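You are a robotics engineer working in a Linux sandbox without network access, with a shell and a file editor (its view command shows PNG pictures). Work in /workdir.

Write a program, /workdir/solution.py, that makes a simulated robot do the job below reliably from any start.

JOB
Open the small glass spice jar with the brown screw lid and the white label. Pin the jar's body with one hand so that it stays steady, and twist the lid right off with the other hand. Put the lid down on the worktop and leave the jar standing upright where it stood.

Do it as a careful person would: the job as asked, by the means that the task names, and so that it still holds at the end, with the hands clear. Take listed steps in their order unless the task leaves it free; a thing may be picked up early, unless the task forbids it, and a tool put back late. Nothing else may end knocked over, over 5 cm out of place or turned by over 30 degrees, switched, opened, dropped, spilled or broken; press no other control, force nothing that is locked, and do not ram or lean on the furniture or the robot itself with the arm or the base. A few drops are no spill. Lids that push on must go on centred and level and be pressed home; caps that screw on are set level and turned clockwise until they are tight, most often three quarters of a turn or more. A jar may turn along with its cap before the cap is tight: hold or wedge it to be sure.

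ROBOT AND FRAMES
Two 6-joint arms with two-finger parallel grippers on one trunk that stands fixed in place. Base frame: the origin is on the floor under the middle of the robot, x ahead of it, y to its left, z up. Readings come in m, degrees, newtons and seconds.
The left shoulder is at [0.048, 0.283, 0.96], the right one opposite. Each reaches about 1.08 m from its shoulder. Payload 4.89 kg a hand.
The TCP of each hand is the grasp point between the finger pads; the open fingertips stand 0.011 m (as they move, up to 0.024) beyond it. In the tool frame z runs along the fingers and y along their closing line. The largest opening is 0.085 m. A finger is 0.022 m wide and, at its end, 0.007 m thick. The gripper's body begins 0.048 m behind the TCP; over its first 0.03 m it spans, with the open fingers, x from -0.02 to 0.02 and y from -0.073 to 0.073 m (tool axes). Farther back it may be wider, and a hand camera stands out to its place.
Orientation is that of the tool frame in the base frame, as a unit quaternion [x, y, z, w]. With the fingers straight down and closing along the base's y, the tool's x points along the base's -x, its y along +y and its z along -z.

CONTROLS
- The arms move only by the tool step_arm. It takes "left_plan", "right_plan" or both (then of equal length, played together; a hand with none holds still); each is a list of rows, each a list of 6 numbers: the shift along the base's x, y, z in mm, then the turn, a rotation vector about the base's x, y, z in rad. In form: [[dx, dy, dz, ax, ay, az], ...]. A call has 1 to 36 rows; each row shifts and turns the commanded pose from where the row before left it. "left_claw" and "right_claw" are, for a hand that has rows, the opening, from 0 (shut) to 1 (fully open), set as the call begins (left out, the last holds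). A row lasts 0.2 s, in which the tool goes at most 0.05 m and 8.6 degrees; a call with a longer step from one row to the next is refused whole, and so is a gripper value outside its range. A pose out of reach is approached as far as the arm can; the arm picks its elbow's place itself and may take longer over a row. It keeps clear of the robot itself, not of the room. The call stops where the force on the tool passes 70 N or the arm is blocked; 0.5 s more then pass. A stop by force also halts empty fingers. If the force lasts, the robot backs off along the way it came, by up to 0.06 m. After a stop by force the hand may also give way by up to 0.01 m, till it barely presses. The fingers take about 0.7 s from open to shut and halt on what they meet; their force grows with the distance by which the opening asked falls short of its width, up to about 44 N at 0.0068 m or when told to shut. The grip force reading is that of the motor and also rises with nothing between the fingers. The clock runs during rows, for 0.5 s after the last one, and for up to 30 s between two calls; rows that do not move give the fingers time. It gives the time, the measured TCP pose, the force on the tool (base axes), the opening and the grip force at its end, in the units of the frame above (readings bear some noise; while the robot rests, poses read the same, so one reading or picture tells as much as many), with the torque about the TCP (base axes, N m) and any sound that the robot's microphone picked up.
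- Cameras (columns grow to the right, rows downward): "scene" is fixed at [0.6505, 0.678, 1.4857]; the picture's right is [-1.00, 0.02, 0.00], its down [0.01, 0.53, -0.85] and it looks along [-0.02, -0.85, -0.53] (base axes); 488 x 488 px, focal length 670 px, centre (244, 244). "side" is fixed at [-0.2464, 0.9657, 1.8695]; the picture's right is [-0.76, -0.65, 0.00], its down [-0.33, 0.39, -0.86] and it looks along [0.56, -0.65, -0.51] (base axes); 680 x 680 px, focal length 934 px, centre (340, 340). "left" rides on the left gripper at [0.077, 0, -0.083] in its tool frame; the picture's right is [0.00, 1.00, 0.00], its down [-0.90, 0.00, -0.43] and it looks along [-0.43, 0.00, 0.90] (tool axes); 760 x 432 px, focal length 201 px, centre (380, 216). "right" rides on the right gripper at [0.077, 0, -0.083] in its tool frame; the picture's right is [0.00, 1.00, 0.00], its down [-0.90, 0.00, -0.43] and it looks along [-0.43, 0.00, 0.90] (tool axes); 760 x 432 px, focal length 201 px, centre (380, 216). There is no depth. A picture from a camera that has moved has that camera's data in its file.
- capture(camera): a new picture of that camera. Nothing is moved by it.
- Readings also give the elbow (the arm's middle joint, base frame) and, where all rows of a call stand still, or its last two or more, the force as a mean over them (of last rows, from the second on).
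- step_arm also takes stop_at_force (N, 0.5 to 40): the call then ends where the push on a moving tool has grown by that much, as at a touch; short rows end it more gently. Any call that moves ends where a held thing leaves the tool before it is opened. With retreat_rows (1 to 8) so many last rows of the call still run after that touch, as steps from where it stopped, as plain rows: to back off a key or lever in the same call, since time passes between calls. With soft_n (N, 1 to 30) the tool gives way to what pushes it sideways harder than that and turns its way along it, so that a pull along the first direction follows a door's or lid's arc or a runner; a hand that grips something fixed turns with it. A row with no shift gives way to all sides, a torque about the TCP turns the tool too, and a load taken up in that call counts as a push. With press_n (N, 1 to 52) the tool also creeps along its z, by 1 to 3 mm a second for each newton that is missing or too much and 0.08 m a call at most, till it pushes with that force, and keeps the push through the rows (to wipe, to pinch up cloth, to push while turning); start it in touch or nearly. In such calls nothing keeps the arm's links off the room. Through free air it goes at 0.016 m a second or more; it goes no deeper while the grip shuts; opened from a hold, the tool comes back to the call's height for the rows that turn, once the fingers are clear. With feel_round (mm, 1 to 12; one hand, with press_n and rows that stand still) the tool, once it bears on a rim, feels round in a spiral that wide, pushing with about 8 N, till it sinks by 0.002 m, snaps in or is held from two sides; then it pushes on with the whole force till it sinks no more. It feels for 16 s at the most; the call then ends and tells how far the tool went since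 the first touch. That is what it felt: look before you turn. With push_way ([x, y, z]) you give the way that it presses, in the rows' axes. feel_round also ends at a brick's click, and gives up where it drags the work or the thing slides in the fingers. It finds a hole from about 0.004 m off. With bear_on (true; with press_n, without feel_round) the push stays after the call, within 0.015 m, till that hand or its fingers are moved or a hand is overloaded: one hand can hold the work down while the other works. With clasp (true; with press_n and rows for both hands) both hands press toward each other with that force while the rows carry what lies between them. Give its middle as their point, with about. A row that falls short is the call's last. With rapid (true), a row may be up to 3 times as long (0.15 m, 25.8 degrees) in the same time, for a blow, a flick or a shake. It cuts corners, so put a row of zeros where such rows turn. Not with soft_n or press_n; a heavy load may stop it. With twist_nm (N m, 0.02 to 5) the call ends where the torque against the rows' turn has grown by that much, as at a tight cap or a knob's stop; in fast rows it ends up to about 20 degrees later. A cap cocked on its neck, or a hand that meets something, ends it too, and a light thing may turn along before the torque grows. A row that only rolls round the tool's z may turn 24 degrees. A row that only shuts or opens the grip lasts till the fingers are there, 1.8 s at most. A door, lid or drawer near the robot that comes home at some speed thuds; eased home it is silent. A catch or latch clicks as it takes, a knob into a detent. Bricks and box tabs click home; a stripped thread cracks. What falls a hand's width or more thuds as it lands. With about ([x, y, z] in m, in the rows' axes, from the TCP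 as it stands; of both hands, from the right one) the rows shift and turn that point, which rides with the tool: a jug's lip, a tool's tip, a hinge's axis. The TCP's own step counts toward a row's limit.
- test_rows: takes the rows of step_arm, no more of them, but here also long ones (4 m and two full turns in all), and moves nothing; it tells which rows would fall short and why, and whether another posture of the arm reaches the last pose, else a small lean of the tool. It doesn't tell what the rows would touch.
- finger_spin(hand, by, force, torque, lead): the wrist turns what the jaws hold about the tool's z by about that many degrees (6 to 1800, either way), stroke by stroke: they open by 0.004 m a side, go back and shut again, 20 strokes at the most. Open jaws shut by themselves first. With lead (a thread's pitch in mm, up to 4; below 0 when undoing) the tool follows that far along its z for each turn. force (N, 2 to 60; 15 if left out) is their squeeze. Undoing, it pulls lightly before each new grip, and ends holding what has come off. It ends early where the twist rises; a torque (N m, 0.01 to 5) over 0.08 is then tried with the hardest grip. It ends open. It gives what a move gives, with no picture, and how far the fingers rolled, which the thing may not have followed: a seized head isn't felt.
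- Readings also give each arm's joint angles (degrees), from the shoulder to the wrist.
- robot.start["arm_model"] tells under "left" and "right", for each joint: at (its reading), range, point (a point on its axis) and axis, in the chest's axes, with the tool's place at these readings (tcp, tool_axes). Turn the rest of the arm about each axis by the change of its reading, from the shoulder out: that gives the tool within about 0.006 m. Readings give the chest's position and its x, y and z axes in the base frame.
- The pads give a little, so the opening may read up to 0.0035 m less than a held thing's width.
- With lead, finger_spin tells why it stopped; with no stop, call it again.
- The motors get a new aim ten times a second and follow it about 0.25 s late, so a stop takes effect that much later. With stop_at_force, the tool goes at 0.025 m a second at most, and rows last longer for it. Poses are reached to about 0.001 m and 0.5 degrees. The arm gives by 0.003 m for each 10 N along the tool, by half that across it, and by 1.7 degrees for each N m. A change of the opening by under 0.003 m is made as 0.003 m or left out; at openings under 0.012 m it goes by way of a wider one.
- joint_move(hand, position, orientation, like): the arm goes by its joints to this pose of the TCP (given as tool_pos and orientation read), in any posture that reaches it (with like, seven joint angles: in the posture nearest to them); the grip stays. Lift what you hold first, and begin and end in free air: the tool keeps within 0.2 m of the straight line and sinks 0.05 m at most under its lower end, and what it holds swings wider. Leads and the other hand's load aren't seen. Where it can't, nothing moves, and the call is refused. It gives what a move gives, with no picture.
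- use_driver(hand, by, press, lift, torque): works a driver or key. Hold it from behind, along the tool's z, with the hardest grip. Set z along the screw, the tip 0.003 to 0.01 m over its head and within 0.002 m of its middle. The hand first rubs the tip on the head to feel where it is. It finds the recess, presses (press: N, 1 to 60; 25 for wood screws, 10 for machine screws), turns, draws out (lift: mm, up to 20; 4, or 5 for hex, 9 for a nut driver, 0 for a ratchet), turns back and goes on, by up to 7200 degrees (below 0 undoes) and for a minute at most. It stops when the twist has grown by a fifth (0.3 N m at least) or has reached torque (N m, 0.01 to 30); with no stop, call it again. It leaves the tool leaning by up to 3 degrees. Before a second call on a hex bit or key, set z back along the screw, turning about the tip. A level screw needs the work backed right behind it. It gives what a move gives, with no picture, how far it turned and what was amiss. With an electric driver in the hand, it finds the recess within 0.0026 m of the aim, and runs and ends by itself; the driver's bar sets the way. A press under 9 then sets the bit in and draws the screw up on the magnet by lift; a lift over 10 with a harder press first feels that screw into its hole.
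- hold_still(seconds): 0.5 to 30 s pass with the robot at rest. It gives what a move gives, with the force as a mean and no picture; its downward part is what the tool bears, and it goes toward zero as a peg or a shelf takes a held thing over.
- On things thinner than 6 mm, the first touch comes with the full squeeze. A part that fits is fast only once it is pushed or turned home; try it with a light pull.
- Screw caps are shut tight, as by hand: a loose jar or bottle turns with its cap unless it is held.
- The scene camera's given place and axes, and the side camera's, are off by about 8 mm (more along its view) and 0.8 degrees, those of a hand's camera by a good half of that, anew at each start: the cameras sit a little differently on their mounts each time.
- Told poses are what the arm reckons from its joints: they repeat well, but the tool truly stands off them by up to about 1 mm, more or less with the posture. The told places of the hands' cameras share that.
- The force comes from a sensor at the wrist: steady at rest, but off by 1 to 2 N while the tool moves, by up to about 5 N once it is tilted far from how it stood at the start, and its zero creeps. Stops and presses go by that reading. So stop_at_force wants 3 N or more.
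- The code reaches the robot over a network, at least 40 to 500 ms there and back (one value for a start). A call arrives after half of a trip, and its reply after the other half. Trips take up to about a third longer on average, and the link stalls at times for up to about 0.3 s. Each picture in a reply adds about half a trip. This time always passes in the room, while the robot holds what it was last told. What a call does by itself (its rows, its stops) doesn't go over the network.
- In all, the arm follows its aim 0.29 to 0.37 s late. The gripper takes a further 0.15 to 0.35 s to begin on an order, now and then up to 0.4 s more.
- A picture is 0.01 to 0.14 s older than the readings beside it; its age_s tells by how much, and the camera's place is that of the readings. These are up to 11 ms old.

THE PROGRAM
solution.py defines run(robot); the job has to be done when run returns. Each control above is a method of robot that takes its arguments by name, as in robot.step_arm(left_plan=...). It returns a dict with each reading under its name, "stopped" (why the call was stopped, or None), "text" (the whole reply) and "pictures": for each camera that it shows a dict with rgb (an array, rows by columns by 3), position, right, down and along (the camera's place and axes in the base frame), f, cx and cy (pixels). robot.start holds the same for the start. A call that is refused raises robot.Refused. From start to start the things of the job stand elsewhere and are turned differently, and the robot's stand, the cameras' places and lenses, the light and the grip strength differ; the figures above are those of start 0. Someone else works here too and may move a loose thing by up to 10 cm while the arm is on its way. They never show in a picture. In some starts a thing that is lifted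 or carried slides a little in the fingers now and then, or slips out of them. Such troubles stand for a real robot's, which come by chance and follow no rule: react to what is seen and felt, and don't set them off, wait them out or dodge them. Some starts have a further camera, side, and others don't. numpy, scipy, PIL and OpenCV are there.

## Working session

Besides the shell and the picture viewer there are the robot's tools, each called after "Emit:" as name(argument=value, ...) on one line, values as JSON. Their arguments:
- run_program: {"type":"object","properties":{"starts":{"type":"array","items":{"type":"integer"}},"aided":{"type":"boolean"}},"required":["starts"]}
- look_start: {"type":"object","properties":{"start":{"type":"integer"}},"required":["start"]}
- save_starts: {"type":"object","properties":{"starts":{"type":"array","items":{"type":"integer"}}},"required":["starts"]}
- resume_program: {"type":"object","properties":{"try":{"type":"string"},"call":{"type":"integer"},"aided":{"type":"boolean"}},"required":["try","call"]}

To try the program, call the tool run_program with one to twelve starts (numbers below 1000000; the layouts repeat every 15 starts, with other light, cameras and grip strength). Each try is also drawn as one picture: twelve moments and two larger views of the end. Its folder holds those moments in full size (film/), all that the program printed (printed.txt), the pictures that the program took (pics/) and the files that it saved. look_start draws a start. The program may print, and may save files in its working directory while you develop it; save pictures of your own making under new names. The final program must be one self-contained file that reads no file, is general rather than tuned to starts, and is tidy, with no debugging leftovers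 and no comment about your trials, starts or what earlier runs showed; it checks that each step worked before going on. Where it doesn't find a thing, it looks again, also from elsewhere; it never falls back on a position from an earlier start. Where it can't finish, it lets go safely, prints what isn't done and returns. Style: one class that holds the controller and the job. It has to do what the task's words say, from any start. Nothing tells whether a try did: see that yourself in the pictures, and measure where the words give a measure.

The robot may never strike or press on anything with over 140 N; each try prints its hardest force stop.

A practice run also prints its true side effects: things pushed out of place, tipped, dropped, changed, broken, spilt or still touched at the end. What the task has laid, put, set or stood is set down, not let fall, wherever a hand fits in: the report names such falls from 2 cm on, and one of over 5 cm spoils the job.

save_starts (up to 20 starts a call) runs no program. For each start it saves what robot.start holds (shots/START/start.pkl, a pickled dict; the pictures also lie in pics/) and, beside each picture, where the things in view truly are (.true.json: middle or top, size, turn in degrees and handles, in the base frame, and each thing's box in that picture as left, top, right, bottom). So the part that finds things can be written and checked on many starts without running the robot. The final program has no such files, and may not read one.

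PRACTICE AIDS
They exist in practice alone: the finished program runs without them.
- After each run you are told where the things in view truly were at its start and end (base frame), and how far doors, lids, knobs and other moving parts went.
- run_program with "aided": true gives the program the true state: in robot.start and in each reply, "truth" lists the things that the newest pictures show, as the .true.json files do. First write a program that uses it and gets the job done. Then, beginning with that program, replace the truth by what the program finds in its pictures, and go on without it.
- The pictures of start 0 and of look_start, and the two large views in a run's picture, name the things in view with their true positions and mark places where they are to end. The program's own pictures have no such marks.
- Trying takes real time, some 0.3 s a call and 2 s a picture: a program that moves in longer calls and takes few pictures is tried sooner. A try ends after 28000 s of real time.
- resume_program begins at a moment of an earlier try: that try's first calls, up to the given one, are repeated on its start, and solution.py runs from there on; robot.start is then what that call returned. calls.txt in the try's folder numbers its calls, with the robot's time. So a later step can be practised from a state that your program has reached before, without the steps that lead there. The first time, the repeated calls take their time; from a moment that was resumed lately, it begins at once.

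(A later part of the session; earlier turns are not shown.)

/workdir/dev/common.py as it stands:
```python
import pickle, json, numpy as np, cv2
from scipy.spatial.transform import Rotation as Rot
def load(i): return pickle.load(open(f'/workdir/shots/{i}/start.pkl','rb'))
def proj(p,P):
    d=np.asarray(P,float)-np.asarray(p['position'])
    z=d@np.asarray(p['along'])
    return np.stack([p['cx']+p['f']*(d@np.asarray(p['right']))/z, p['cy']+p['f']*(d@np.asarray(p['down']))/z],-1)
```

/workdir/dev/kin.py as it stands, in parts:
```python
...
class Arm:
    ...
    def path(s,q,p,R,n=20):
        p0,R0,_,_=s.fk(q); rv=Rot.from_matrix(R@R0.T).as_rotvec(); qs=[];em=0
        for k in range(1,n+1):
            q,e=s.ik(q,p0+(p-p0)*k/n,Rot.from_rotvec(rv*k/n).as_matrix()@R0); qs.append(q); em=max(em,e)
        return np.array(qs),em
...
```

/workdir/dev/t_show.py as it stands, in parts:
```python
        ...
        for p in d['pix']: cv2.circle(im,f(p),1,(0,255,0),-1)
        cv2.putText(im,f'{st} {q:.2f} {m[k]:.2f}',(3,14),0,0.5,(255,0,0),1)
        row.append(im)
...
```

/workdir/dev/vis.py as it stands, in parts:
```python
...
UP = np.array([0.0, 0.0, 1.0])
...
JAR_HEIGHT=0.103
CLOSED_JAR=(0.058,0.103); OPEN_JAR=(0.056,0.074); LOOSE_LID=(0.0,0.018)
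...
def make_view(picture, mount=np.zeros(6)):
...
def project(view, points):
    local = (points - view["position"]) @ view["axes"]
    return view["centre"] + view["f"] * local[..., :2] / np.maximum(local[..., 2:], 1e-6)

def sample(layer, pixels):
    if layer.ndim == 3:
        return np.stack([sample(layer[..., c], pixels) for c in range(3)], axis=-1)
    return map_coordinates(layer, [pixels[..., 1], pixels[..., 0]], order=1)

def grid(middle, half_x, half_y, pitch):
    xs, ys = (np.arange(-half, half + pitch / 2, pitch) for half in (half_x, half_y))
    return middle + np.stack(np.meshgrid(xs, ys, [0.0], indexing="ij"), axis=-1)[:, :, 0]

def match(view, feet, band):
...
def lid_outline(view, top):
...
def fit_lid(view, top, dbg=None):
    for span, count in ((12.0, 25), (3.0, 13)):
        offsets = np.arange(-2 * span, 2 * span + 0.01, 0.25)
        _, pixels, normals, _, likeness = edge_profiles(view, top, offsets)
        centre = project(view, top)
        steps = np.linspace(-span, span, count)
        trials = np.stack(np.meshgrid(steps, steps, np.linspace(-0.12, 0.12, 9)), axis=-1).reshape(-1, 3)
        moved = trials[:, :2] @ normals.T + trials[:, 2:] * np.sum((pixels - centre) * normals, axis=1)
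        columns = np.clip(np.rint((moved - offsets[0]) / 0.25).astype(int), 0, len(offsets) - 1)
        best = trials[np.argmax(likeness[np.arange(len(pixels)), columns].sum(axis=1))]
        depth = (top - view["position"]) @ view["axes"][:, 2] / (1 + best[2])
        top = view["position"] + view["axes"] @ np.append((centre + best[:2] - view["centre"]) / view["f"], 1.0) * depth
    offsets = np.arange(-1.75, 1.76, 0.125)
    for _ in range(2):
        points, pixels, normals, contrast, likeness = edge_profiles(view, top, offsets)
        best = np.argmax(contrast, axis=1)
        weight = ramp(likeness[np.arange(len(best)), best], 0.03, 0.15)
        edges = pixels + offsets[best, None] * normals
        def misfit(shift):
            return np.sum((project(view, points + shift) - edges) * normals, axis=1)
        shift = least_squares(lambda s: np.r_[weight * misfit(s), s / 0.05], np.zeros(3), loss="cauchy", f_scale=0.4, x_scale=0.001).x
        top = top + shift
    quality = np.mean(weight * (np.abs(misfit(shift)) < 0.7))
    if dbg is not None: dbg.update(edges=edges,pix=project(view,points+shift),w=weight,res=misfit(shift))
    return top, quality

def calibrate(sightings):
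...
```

View /workdir/dev/v.jpg

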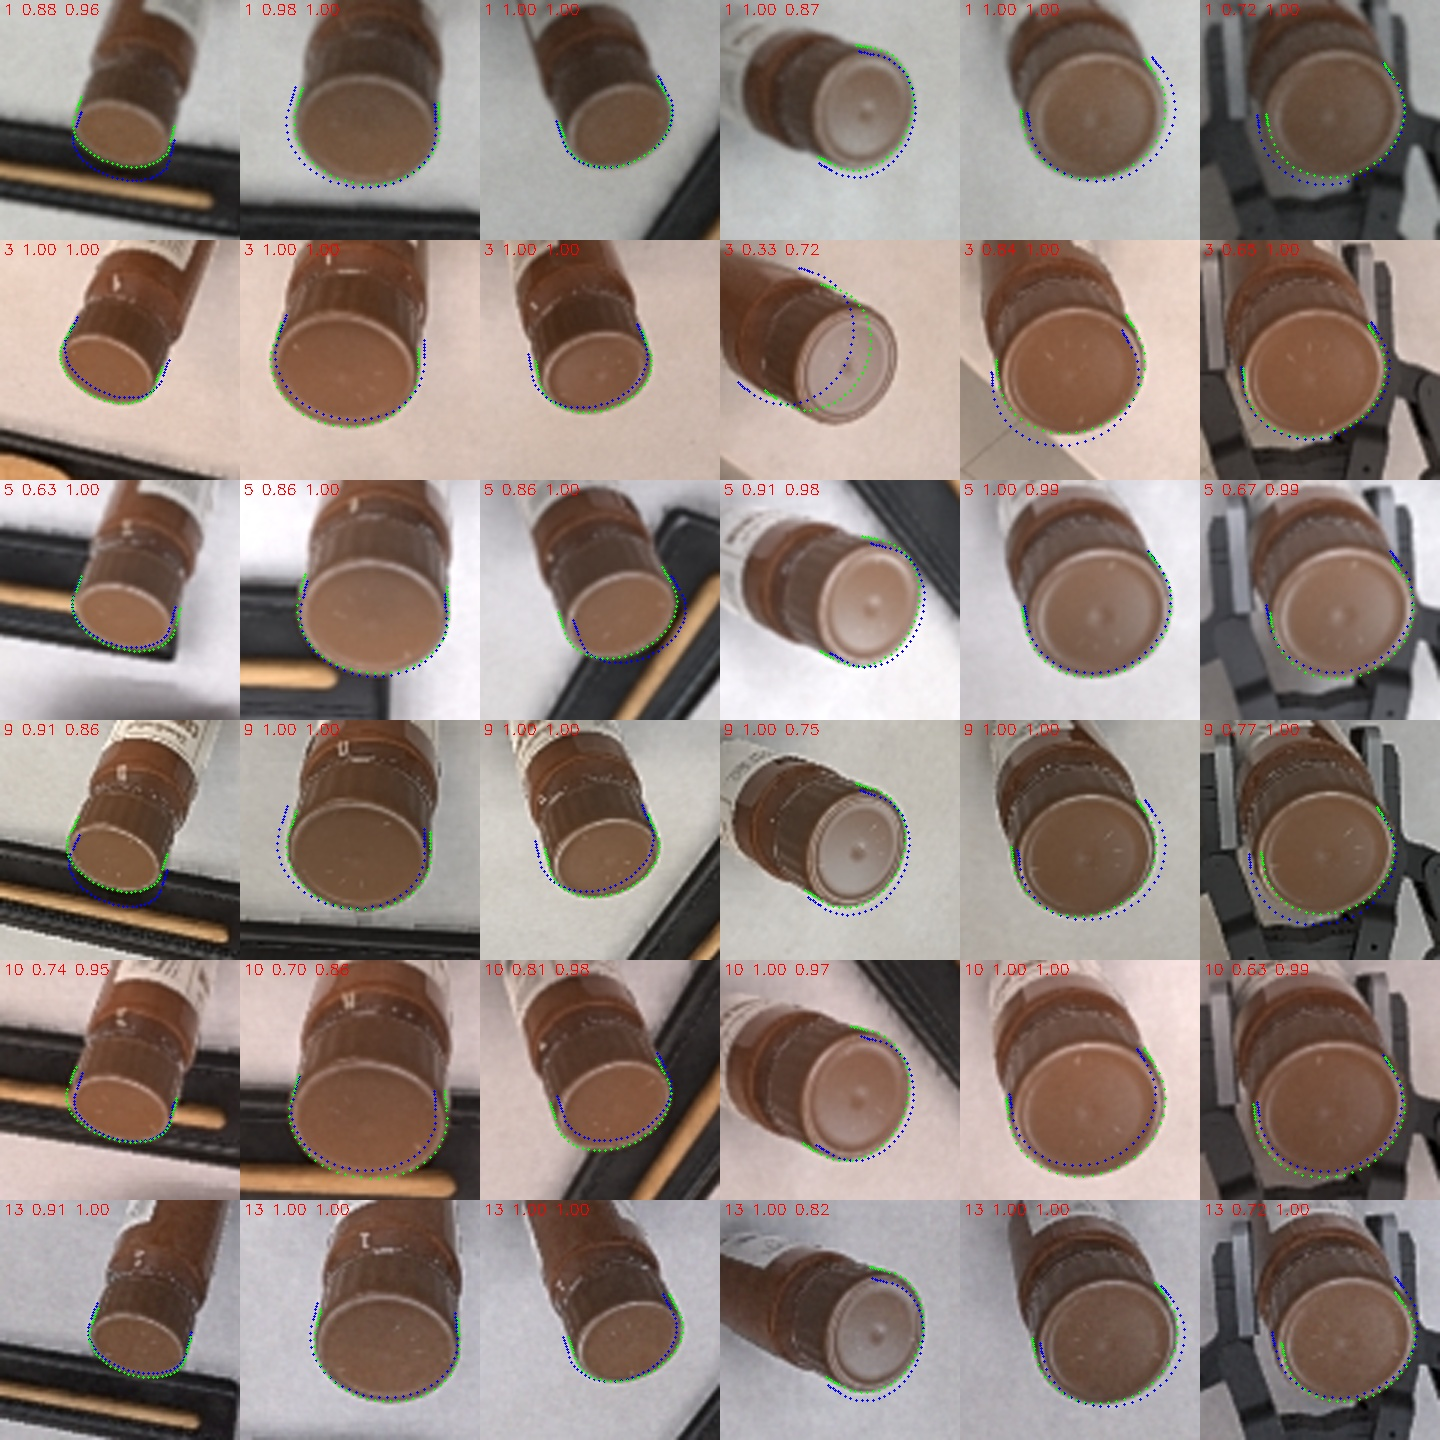

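```bash
cd /workdir; cat > dev/t_pert.py <<'EOF'
import sys,time; sys.path.insert(0,'dev')
from common import *
import vis
from vis import *
np.set_printoptions(precision=2,suppress=True,linewidth=200)
rng=np.random.default_rng(0)
tot=0;bad=0;badq=[];goodq=[]
t0=time.time()
for st in (1,2,3,4,5,6,7,8,9,10,13,14):
    s=pickle.load(open(f'runs/004_start{st}/shots.pkl','rb'))
    V=[make_view(x['pic']) for x in s[:9]]
    true=np.array([t for t in s[0]['truth'] if t['name']=='spice jar'][0]['centre'])+[0,0,0.053]
    def first(v):
        G=grid(np.r_[true[:2],0.91],0.03,0.03,0.002); m=match(v,G,CLOSED_JAR); k=np.unravel_index(np.argmax(m),m.shape); return fit_lid(v,G[k]+UP*JAR_HEIGHT)
    F=[first(v) for v in V[:5]]
    top,mount,fit=calibrate([(v,f[0]) for v,f in zip(V,F) if f[1]>0.5])
    o=[]
    for i in (0,1,2,3,4,5,7,8):
        v=make_view(s[i]['pic'],mount); nb=0
        for k in range(8):
            t,q=fit_lid(v,top+rng.uniform(-1,1,3)*[0.007,0.007,0.005])
            e=np.linalg.norm(project(v,t)-project(v,top)); tot+=1
            if e>1.5: bad+=1;nb+=1;badq.append(q)
            else: goodq.append(q)
        o.append(nb)
    print(st,np.array([f[1] for f in F]),(top-true)*1000,round(2*fit.cost,1),o)
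print(bad,tot,np.sort(badq)[::-1][:12],np.percentile(goodq,[0,2,10,50]),time.time()-t0)
EOF
python3 dev/t_pert.py | tail -4
sed -i 's/best = trials\[np.argmax(likeness\[np.arange(len(pixels)), columns\].sum(axis=1))\]/best = trials[np.argmax(np.sqrt(likeness)[np.arange(len(pixels)), columns].sum(axis=1))]/; s/((12.0, 25), (3.0, 13))/((16.0, 33), (3.0, 13))/' dev/vis.py
python3 dev/t_pert.py
```

```text
10 [0.7  0.7  0.79 1.   1.  ] [ 0.54  1.02 -0.49] 7.0 [0, 0, 0, 0, 0, 0, 0, 8]
13 [0.91 1.   1.   1.   1.  ] [-0.23  1.43  0.44] 6.0 [0, 0, 0, 0, 0, 0, 3, 8]
14 [0.72 0.58 0.77 0.86 1.  ] [-0.08 -1.16  0.56] 16.1 [0, 0, 0, 0, 0, 0, 8, 0]
81 768 [0.84 0.79 0.77 0.77 0.77 0.77 0.77 0.77 0.74 0.74 0.74 0.74] [0.58 0.63 0.7  1.  ] 54.32481241226196
1 [0.88 0.98 1.   1.   1.  ] [1.26 1.05 1.16] 5.0 [0, 0, 0, 0, 0, 0, 0, 6]
2 [1.   1.   1.   1.   0.98] [ 0.79 -0.95 -0.93] 6.0 [0, 0, 0, 0, 0, 0, 0, 4]
3 [1.   1.   1.   0.54 0.86] [ 10.35   0.35 -28.96] 1476.8 [0, 8, 8, 8, 7, 8, 8, 8]
4 [1.   1.   1.   1.   0.93] [-0.28 -0.16 -1.18] 12.6 [0, 0, 0, 0, 0, 0, 0, 0]
5 [0.65 0.84 0.86 0.91 1.  ] [-0.46  0.03  1.4 ] 5.4 [0, 0, 0, 0, 0, 0, 4, 8]
6 [1.   0.98 1.   1.   1.  ] [0.87 0.98 0.43] 3.4 [0, 0, 0, 0, 0, 0, 1, 8]
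7 [1. 1. 1. 1. 1.] [-0.72 -0.96 -1.21] 6.0 [0, 0, 0, 0, 0, 0, 0, 6]
8 [0.84 0.95 1.   1.   1.  ] [ 1.16 -0.6   0.54] 3.8 [0, 0, 0, 0, 0, 0, 0, 8]
9 [0.91 1.   1.   1.   1.  ] [-1.01 -0.02  0.16] 4.8 [0, 0, 0, 0, 0, 0, 0, 4]
10 [0.7  0.7  0.79 1.   1.  ] [ 0.54  1.02 -0.49] 7.0 [0, 0, 0, 0, 0, 0, 0, 8]
13 [0.91 1.   1.   1.   1.  ] [-0.23  1.43  0.44] 6.0 [0, 0, 0, 0, 0, 0, 3, 8]
14 [0.72 0.6  0.77 0.86 1.  ] [-0.11 -1.15  0.59] 15.9 [0, 0, 0, 0, 0, 0, 8, 0]
131 768 [1. 1. 1. 1. 1. 1. 1. 1. 1. 1. 1. 1.] [0.4  0.63 0.7  1.  ] 80.5187656879425
```

```bash
cd /workdir; cat > dev/t_one.py <<'EOF'
import sys,time; sys.path.insert(0,'dev')
from common import *
from vis import *
row=[]
for st,i in ((3,3),(2,3),(6,3),(14,7),(14,1)):
    s=pickle.load(open(f'runs/004_start{st}/shots.pkl','rb')); x=s[i]
    true=np.array([t for t in x['truth'] if t['name']=='spice jar'][0]['centre'])+[0,0,0.053]
    v=make_view(x['pic']); G=grid(np.r_[true[:2],0.91],0.03,0.03,0.002); m=match(v,G,CLOSED_JAR); k=np.unravel_index(np.argmax(m),m.shape)
    d={}; top,q=fit_lid(v,G[k]+UP*JAR_HEIGHT,d)
    c=project(v,true-UP*0.02).astype(int); S=3;h=50
    col=[]
    for src in (x['pic']['rgb'],np.repeat((v['brown']*255).astype(np.uint8)[...,None],3,2)):
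        im=cv2.copyMakeBorder(src,h,h,h,h,0)[c[1]:c[1]+2*h,c[0]:c[0]+2*h]
        im=cv2.resize(im,None,fx=S,fy=S,interpolation=cv2.INTER_CUBIC)
        f=lambda p:tuple(np.round((p-c+h+0.5)*S-0.5).astype(int))
        for p in project(v,lid_outline(v,G[k]+UP*JAR_HEIGHT)[0]): cv2.circle(im,f(p),1,(0,0,255),-1)
        for p in d['pix']: cv2.circle(im,f(p),1,(0,255,0),-1)
        cv2.putText(im,f'{st} {q:.2f} {m[k]:.2f}',(3,14),0,0.5,(255,0,0),1)
        col.append(im)
    row.append(np.vstack(col))
cv2.imwrite('dev/v.jpg',np.hstack(row)[...,::-1])
EOF
python3 dev/t_one.py
```

```text
(no output)
```

View /workdir/dev/v.jpg

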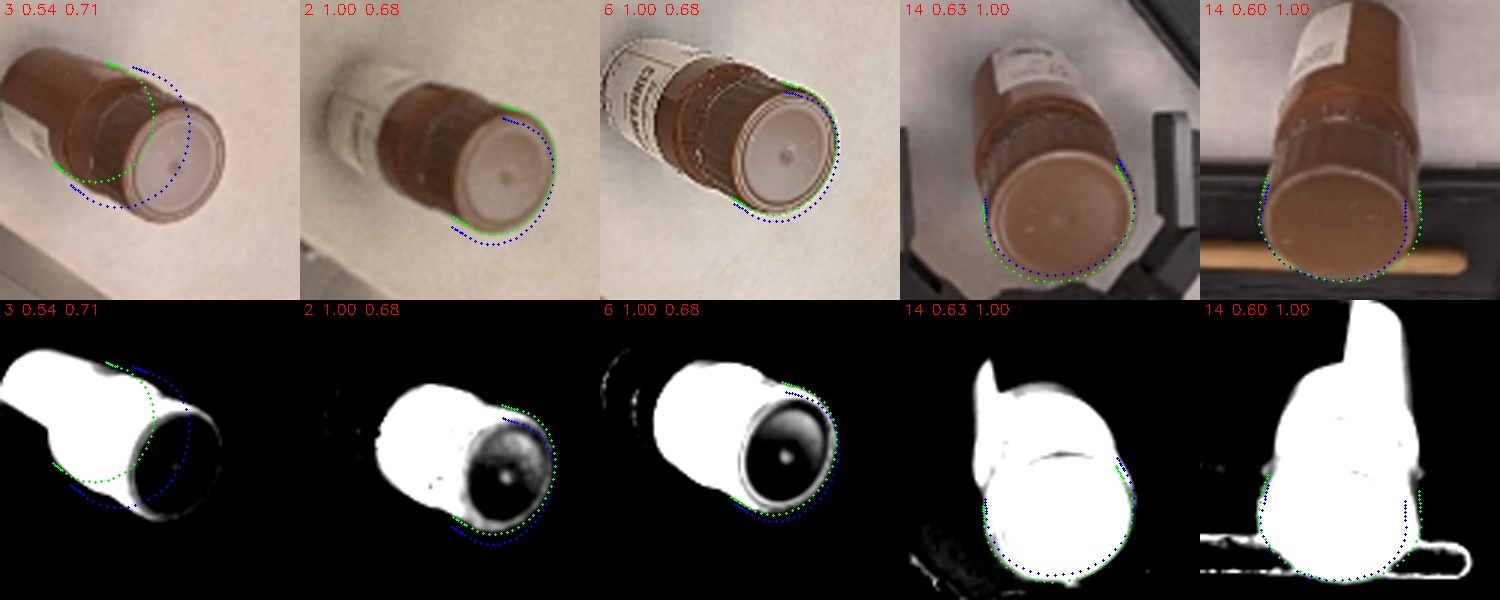

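```bash
cd /workdir; sed -i 's/((16.0, 33), (3.0, 13))/((12.0, 25), (3.0, 13))/' dev/vis.py
cat > dev/t_pert.py <<'EOF'
import sys,time,itertools; sys.path.insert(0,'dev')
from common import *
from vis import *
np.set_printoptions(precision=2,suppress=True,linewidth=200)
rng=np.random.default_rng(0)
for st in (1,2,3,4,5,6,7,8,9,10,13,14):
    s=pickle.load(open(f'runs/004_start{st}/shots.pkl','rb'))
    V=[make_view(x['pic']) for x in s[:9]]
    tr=lambda i:np.array([t for t in s[i]['truth'] if t['name']=='spice jar'][0]['centre'])+[0,0,0.053]
    true=tr(0)
    def first(v,prev):
        G=grid(np.r_[true[:2],0.91],0.03,0.03,0.002); m=match(v,G,CLOSED_JAR); k=np.unravel_index(np.argmax(m),m.shape)
        return max([fit_lid(v,g) for g in (G[k]+UP*JAR_HEIGHT,prev)],key=lambda f:f[1])
    F=[];prev=true+[0.02,0.02,0]
    for v in V[:5]: F.append(first(v,prev)); prev=F[-1][0]
    S=[(v,f[0]) for v,f in zip(V,F)]
    top,mount,fit=calibrate(S)
    loo=[calibrate(c) for c in itertools.combinations(S,4)]
    print(st,np.array([f[1] for f in F]),(top-true)*1000,round(2*fit.cost,1),'loo maxerr',np.max([np.abs(l[0]-true) for l in loo],axis=0)*1000)
    o=[]
    for i in (5,7,8):
        v=make_view(s[i]['pic'],mount); t,q=fit_lid(v,top); r=t-v['position']; t=v['position']+r*(top[2]-v['position'][2])/r[2]
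        o.append(np.r_[((t-top)-(tr(i)-true))[:2]*1000,q])
    print('    ',*o,(tr(8)-true)*1000)
EOF
python3 dev/t_pert.py
```

```text
1 [0.88 0.98 1.   1.   1.  ] [1.26 1.05 1.16] 5.0 loo maxerr [1.53 1.14 1.32]
     [-0.03 -0.01  1.  ] [-0.12  0.22  0.93] [-0.3  -1.84  0.79] [0. 0. 0.]
2 [1.   1.   1.   1.   0.98] [ 0.79 -0.95 -0.93] 6.0 loo maxerr [1.2  1.29 1.9 ]
     [-0.13  0.05  0.95] [-0.06  0.44  0.67] [ 0.59 -1.52  0.58] [1. 0. 0.]
3 [1.   1.   1.   1.   0.86] [-0.9  -0.61 -1.04] 3.4 loo maxerr [1.42 1.29 2.68]
     [-0.49  0.19  0.86] [-1.65 -1.86  0.81] [-0.96 -1.56  0.65] [0. 0. 0.]
4 [1.   1.   1.   1.   0.93] [-0.28 -0.16 -1.18] 12.6 loo maxerr [0.81 0.94 3.93]
     [-0.13 -0.11  0.95] [-0.15  0.04  0.88] [0.97 0.07 0.77] [0. 0. 0.]
5 [0.65 0.84 0.86 0.91 1.  ] [-0.46  0.03  1.4 ] 5.4 loo maxerr [0.88 0.32 2.88]
     [ 0.13 -0.    1.  ] [0.11 0.19 0.84] [-0.42 -1.6   0.63] [0. 0. 0.]
6 [1.   0.98 1.   1.   1.  ] [0.87 0.98 0.43] 3.4 loo maxerr [1.49 1.12 1.03]
     [-0.19  0.06  1.  ] [-0.2   0.25  0.74] [-0.35 -1.62  0.74] [-1.  1.  0.]
7 [1. 1. 1. 1. 1.] [-0.72 -0.96 -1.21] 6.0 loo maxerr [1.19 1.37 2.5 ]
     [-0.2  -0.02  1.  ] [-0.26  0.06  0.81] [-1.14 -0.15  0.63] [0. 0. 0.]
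8 [0.84 0.95 1.   1.   1.  ] [ 1.16 -0.6   0.54] 3.8 loo maxerr [1.64 0.91 0.98]
     [-0.24 -0.17  1.  ] [-0.24 -0.05  0.77] [-1.3  -1.22  0.67] [0. 0. 0.]
9 [0.91 1.   1.   1.   1.  ] [-1.01 -0.02  0.16] 4.8 loo maxerr [1.33 0.22 0.55]
     [-0.05 -0.24  1.  ] [-0.13 -0.21  0.79] [-0.81 -0.65  0.63] [0. 0. 0.]
10 [0.79 0.7  0.81 1.   1.  ] [ 0.55  1.1  -0.36] 4.7 loo maxerr [0.75 1.35 0.94]
     [0.06 0.15 1.  ] [0.04 0.26 0.7 ] [-0.36 -1.48  0.56] [0. 0. 0.]
13 [0.91 1.   1.   1.   1.  ] [-0.23  1.43  0.44] 6.0 loo maxerr [0.32 1.59 0.59]
     [-0.1  -0.29  1.  ] [-0.1  -0.02  0.72] [-0.62 -2.39  0.74] [0. 0. 0.]
14 [0.72 0.6  0.77 0.86 1.  ] [-0.11 -1.15  0.59] 15.9 loo maxerr [0.77 1.42 2.85]
     [-0.09  0.04  1.  ] [-1.26 -0.01  0.63] [-1.45 -1.05  0.72] [1. 0. 0.]
```

```bash
cd /workdir; cat > dev/t_spot.py <<'EOF'
import sys,time,itertools; sys.path.insert(0,'dev')
from common import *
from vis import *
from scipy.ndimage import label, distance_transform_edt, gaussian_gradient_magnitude
np.set_printoptions(precision=3,suppress=True,linewidth=200)
rows=[]
for st in (1,3,4,5,10,14):
    s=pickle.load(open(f'runs/004_start{st}/shots.pkl','rb'))
    true=np.array([t for t in s[0]['truth'] if t['name']=='spice jar'][0]['centre'])+[0,0,0.053]
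    foot=true-UP*JAR_HEIGHT
    G=grid(foot,0.2,0.24,0.002)
    row=[]
    for i in range(5):
        v=make_view(s[i]['pic'])
        im=sample(v['image'],project(v,G))
        row.append(np.clip(im*220,0,255).astype(np.uint8)[::-1,::-1])
    rows.append(np.hstack(row))
cv2.imwrite('dev/v.jpg',np.vstack(rows)[...,::-1])
EOF
python3 dev/t_spot.py; sed -n 1,40p runs/004_start5/printed.txt | cut -c1-230
```

```text
move [ 0.42 -0.3   1.2 ] right t 2.1 None [0.4195, -0.2999, 1.2] F [0.2, 0.6, 0.3] T [-0.08, 0.03, -0.01] w 0.0851 0.1 [-2.3, -17.8, 0.0, 96.5, 78.7, 90.0, -2.3] [0.777 0.076 0.96 ] [0.777 0.076 1.004]
joint right t 5.5 None [0.4795, -0.1996, 1.1998] F [-2.6, 0.7, -1.0] T [-0.01, -0.12, -0.24] w 0.0851 0.1 [-20.1, -10.9, 0.0, 105.5, -39.1, -26.2, -40.6] [0.777 0.076 0.96 ] [0.777 0.076 1.004]
move [0.7098 0.1083 1.1195] left t 8.3 None [0.7094, 0.1083, 1.1196] F [-0.1, -0.8, -1.2] T [0.08, -0.09, 0.08] w 0.0851 0.0 [12.3, 14.6, 0.0, 91.6, 140.4, 82.2, 14.9] [0.777 0.076 0.96 ] [0.777 0.076 1.004]
move [0.7692 0.0798 1.0622] left t 10.8 None [0.7694, 0.08, 1.0623] F [-0.3, -0.7, -0.9] T [0.1, -0.05, 0.04] w 0.0851 0.0 [15.3, 34.7, 0.0, 59.1, 103.9, 88.4, 15.4] [0.777 0.076 0.96 ] [0.777 0.076 1.004]
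move [0.7389 0.0943 1.1036] left t 14.3 None [0.7386, 0.0944, 1.1036] F [-0.1, -1.3, -1.3] T [0.16, -0.08, 0.09] w 0.0851 0.0 [13.6, 22.2, 0.0, 78.4, 124.9, 84.7, -50.4] [0.777 0.076 0.96 ] [0.777 0.076 1.004]
move [0.7356 0.0958 1.0785] left t 17.8 None [0.7359, 0.0959, 1.0787] F [-0.1, -1.1, -0.1] T [0.14, -0.02, 0.1] w 0.0851 0.1 [12.9, 20.2, 0.0, 90.6, 145.3, 82.7, -114.7] [0.777 0.076 0.96 ] [0.777 0.076 1.004]
move [0.7692 0.0798 1.0622] left t 20.4 None [0.7695, 0.0801, 1.0625] F [-0.3, 0.1, -0.4] T [-0.03, -0.03, 0.01] w 0.0851 0.1 [15.3, 34.8, 0.0, 58.9, 103.6, 88.4, -114.8] [0.777 0.076 0.96 ] [0.777 0.076 1.004]
move [ 0.6832 -0.0358  1.057 ] right t 23.7 None [0.6831, -0.0358, 1.0567] F [-2.7, 0.0, -0.6] T [-0.02, -0.12, -0.21] w 0.0851 0.0 [8.7, 23.4, 0.0, 85.4, -4.5, -51.3, -15.0] [0.777 0.076 0.96 ] [0.777 0.076 1.004]
move [ 0.6832 -0.0358  0.957 ] right t 25.6 None [0.6828, -0.0355, 0.9572] F [-2.4, 0.0, -0.7] T [-0.01, -0.09, -0.17] w 0.0851 0.0 [8.8, 29.2, 0.0, 92.4, 7.9, -51.5, -15.5] [0.777 0.076 0.96 ] [0.777 0.076 1.004]
move [0.741  0.0331 0.957 ] right t 28.2 None [0.7415, 0.0331, 0.9568] F [-2.9, -0.5, -1.1] T [0.03, -0.17, -0.16] w 0.0851 0.0 [14.5, 39.0, 0.0, 76.0, 3.2, -56.5, -12.2] [0.777 0.076 0.96 ] [0.777 0.076 1.004]
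move [0.7731 0.0714 0.957 ] right t 30.1 None [0.7729, 0.0709, 0.9566] F [-2.7, -0.3, -1.0] T [0.02, -0.15, -0.18] w 0.0851 0.0 [17.1, 45.1, 0.0, 65.1, -0.8, -58.5, -11.7] [0.777 0.076 0.96 ] [0.777 0.076 1.004]
rows right t 33.1 None [0.7729, 0.0707, 0.9567] F [-2.4, -0.2, -1.3] T [0.04, -0.17, -0.18] w 0.042 50.0 [17.0, 45.1, 0.0, 65.2, -0.8, -58.5, -11.6] [0.777 0.076 0.96 ] [0.777 0.076 1.005]
rows right t 34.6 None [0.7729, 0.0707, 0.9567] F [-2.4, -0.1, -1.0] T [0.02, -0.13, -0.17] w 0.042 50.1 [17.0, 45.1, 0.0, 65.2, -0.8, -58.5, -11.6] [0.777 0.076 0.96 ] [0.777 0.076 1.004]
move [0.777 0.076 1.045] left t 37.5 None [0.7768, 0.0762, 1.0447] F [-0.2, -0.1, 0.0] T [-0.01, -0.02, 0.01] w 0.0851 0.0 [15.9, 43.4, 0.0, 43.9, 87.3, 89.8, -144.0] [0.777 0.076 0.96 ] [0.777 0.076 1.005]
move [0.777  0.076  1.0185] left t 39.4 None [0.777, 0.0762, 1.0181] F [0.0, -0.2, -0.6] T [0.02, 0.0, 0.01] w 0.0532 0.0 [15.9, 43.4, 0.0, 47.8, 91.2, 89.8, -143.9] [0.777 0.076 0.96 ] [0.777 0.076 1.004]
shut left t 41.1 None [0.7772, 0.0757, 1.0186] F [0.8, -0.7, 0.2] T [-0.12, 0.02, 0.0] w 0.0385 50.5 [15.9, 43.4, 0.0, 47.8, 91.2, 89.7, -144.0] [0.777 0.076 0.96 ] [0.777 0.076 1.004]
turn left t 43.2 None [0.7777, 0.0755, 1.0193] F [0.3, 0.1, 1.1] T [-0.04, 0.01, -0.01] w 0.0385 50.5 [15.8, 43.2, 0.0, 48.1, 91.7, 89.6, -84.2] [0.778 0.076 0.96 ] [0.778 0.076 1.005]
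pull left t 44.9 None [0.7778, 0.0755, 1.0201] F [1.8, 0.9, -4.8] T [-0.1, 0.03, 0.0] w 0.0385 50.9 [15.8, 43.2, 0.0, 48.0, 91.6, 89.6, -84.2] [0.778 0.076 0.961] [0.778 0.076 1.006]
unpull left t 46.3 None [0.7778, 0.0757, 1.0194] F [0.5, 0.4, -0.1] T [-0.1, -0.08, -0.02] w 0.0385 50.6 [15.8, 43.4, 0.0, 47.8, 91.3, 89.6, -84.3] [0.778 0.076 0.96 ] [0.778 0.076 1.005]
open left t 47.8 None [0.7778, 0.0758, 1.0194] F [0.4, 0.7, -0.1] T [-0.1, 0.07, 0.0] w 0.0525 0.1 [15.8, 43.3, 0.0, 47.8, 91.4, 89.6, -84.2] [0.778 0.076 0.96 ] [0.778 0.076 1.005]
back left t 49.3 None [0.7777, 0.0757, 1.0196] F [0.3, 0.3, -0.6] T [-0.05, 0.04, 0.01] w 0.0525 0.1 [15.9, 43.7, 0.0, 47.1, 90.5, 89.9, -144.2] [0.778 0.076 0.96 ] [0.778 0.076 1.005]
shut left t 51.6 None [0.7779, 0.0755, 1.0197] F [0.7, -0.3, 0.0] T [-0.05, 0.03, -0.01] w 0.0392 50.0 [15.9, 43.7, 0.0, 47.1, 90.6, 89.8, -144.2] [0.778 0.076 0.96 ] [0.778 0.076 1.005]
turn left t 53.7 None [0.7778, 0.0756, 1.0205] F [0.9, -0.5, 0.7] T [0.02, -0.04, -0.02] w 0.0392 49.4 [15.8, 43.4, 0.0, 47.5, 91.0, 89.5, -84.2] [0.778 0.076 0.96 ] [0.778 0.076 1.006]
pull left t 55.4 None [0.7777, 0.0755, 1.021] F [1.1, 0.2, -4.7] T [-0.06, -0.09, 0.01] w 0.0392 49.5 [15.8, 43.5, 0.0, 47.3, 90.8, 89.5, -84.2] [0.778 0.076 0.961] [0.778 0.076 1.007]
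unpull left t 56.4 None [0.7774, 0.0757, 1.0204] F [-0.1, 0.5, 0.6] T [-0.08, -0.17, -0.01] w 0.0392 49.6 [15.8, 43.4, 0.0, 47.6, 91.1, 89.5, -84.2] [0.777 0.076 0.96 ] [0.778 0.076 1.006]
open left t 57.9 None [0.7776, 0.0756, 1.0205] F [-0.4, 0.7, 0.6] T [-0.11, -0.06, 0.01] w 0.0528 0.0 [15.8, 43.4, 0.0, 47.5, 91.0, 89.5, -84.2] [0.778 0.076 0.96 ] [0.778 0.076 1.006]
back left t 59.4 None [0.7775, 0.0755, 1.0205] F [0.2, -0.3, -0.2] T [0.03, 0.04, 0.01] w 0.0528 0.0 [15.9, 43.8, 0.0, 46.7, 90.1, 90.0, -144.2] [0.778 0.076 0.96 ] [0.778 0.076 1.006]
shut left t 61.8 None [0.7776, 0.0754, 1.0206] F [0.5, -0.4, -0.4] T [0.02, 0.02, 0.0] w 0.0388 50.3 [15.9, 43.8, 0.0, 46.7, 90.2, 89.9, -144.1] [0.778 0.076 0.96 ] [0.778 0.076 1.006]
turn left t 63.9 None [0.7778, 0.0752, 1.0214] F [0.8, -0.3, 0.2] T [0.01, 0.12, -0.01] w 0.0388 49.7 [15.8, 43.4, 0.0, 47.5, 91.0, 89.5, -84.3] [0.778 0.076 0.96 ] [0.778 0.076 1.006]
pull left t 65.5 None [0.7777, 0.0753, 1.0219] F [0.9, -0.5, -4.6] T [0.02, 0.12, -0.02] w 0.0388 50.0 [15.8, 43.4, 0.0, 47.4, 90.9, 89.5, -84.4] [0.778 0.076 0.961] [0.778 0.076 1.007]
unpull left t 66.6 None [0.7779, 0.0752, 1.0214] F [1.3, -0.6, -0.5] T [0.03, 0.23, -0.01] w 0.0388 50.0 [15.8, 43.4, 0.0, 47.5, 91.0, 89.5, -84.4] [0.778 0.076 0.96 ] [0.778 0.076 1.006]
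open left t 68.5 None [0.7779, 0.0752, 1.0214] F [0.8, -0.1, -0.3] T [0.01, 0.12, 0.0] w 0.0528 0.0 [15.8, 43.4, 0.0, 47.5, 91.0, 89.5, -84.4] [0.778 0.076 0.96 ] [0.778 0.076 1.006]
back left t 70.0 None [0.777, 0.0751, 1.0213] F [0.3, 0.3, -0.2] T [-0.06, 0.05, 0.02] w 0.0528 0.0 [15.9, 43.7, 0.0, 46.7, 90.1, 89.9, -144.3] [0.778 0.076 0.96 ] [0.778 0.076 1.006]
shut left t 72.3 None [0.7773, 0.0753, 1.0216] F [0.2, -0.6, 1.9] T [0.01, 0.03, 0.0] w 0.0385 49.2 [15.9, 43.7, 0.0, 46.8, 90.3, 89.8, -144.2] [0.778 0.076 0.96 ] [0.778 0.076 1.006]
turn left t 74.4 None [0.7775, 0.0754, 1.0223] F [0.0, 0.7, -0.1] T [-0.09, -0.01, -0.02] w 0.0385 49.3 [15.8, 43.3, 0.0, 47.5, 91.1, 89.6, -84.1] [0.778 0.076 0.96 ] [0.778 0.076 1.007]
pull left t 76.1 None [0.7776, 0.0753, 1.0225] F [-0.2, 0.1, -2.4] T [-0.04, 0.01, -0.02] w 0.0385 49.8 [15.8, 43.3, 0.0, 47.5, 91.0, 89.6, -84.1] [0.778 0.076 0.96 ] [0.778 0.076 1.007]
unpull left t 77.2 None [0.7776, 0.0753, 1.0223] F [-0.5, 0.4, -0.3] T [-0.08, -0.03, -0.01] w 0.0385 50.3 [15.8, 43.3, 0.0, 47.5, 91.0, 89.6, -84.1] [0.778 0.076 0.96 ] [0.778 0.076 1.007]
open left t 78.7 None [0.7776, 0.0754, 1.0223] F [-0.2, 0.4, -0.1] T [-0.07, -0.02, -0.01] w 0.0525 0.1 [15.8, 43.3, 0.0, 47.5, 91.0, 89.6, -84.1] [0.778 0.076 0.96 ] [0.778 0.076 1.007]
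back left t 80.1 None [0.7775, 0.0753, 1.0222] F [0.8, 0.4, -0.3] T [-0.05, 0.12, 0.01] w 0.0525 0.0 [15.9, 43.7, 0.0, 46.7, 90.1, 89.9, -144.4] [0.778 0.076 0.96 ] [0.778 0.076 1.007]
shut left t 81.8 None [0.7775, 0.0754, 1.0222] F [0.8, 0.7, 0.2] T [-0.09, 0.12, 0.01] w 0.0392 50.9 [15.9, 43.7, 0.0, 46.7, 90.1, 89.9, -144.3] [0.778 0.076 0.96 ] [0.778 0.076 1.007]
```

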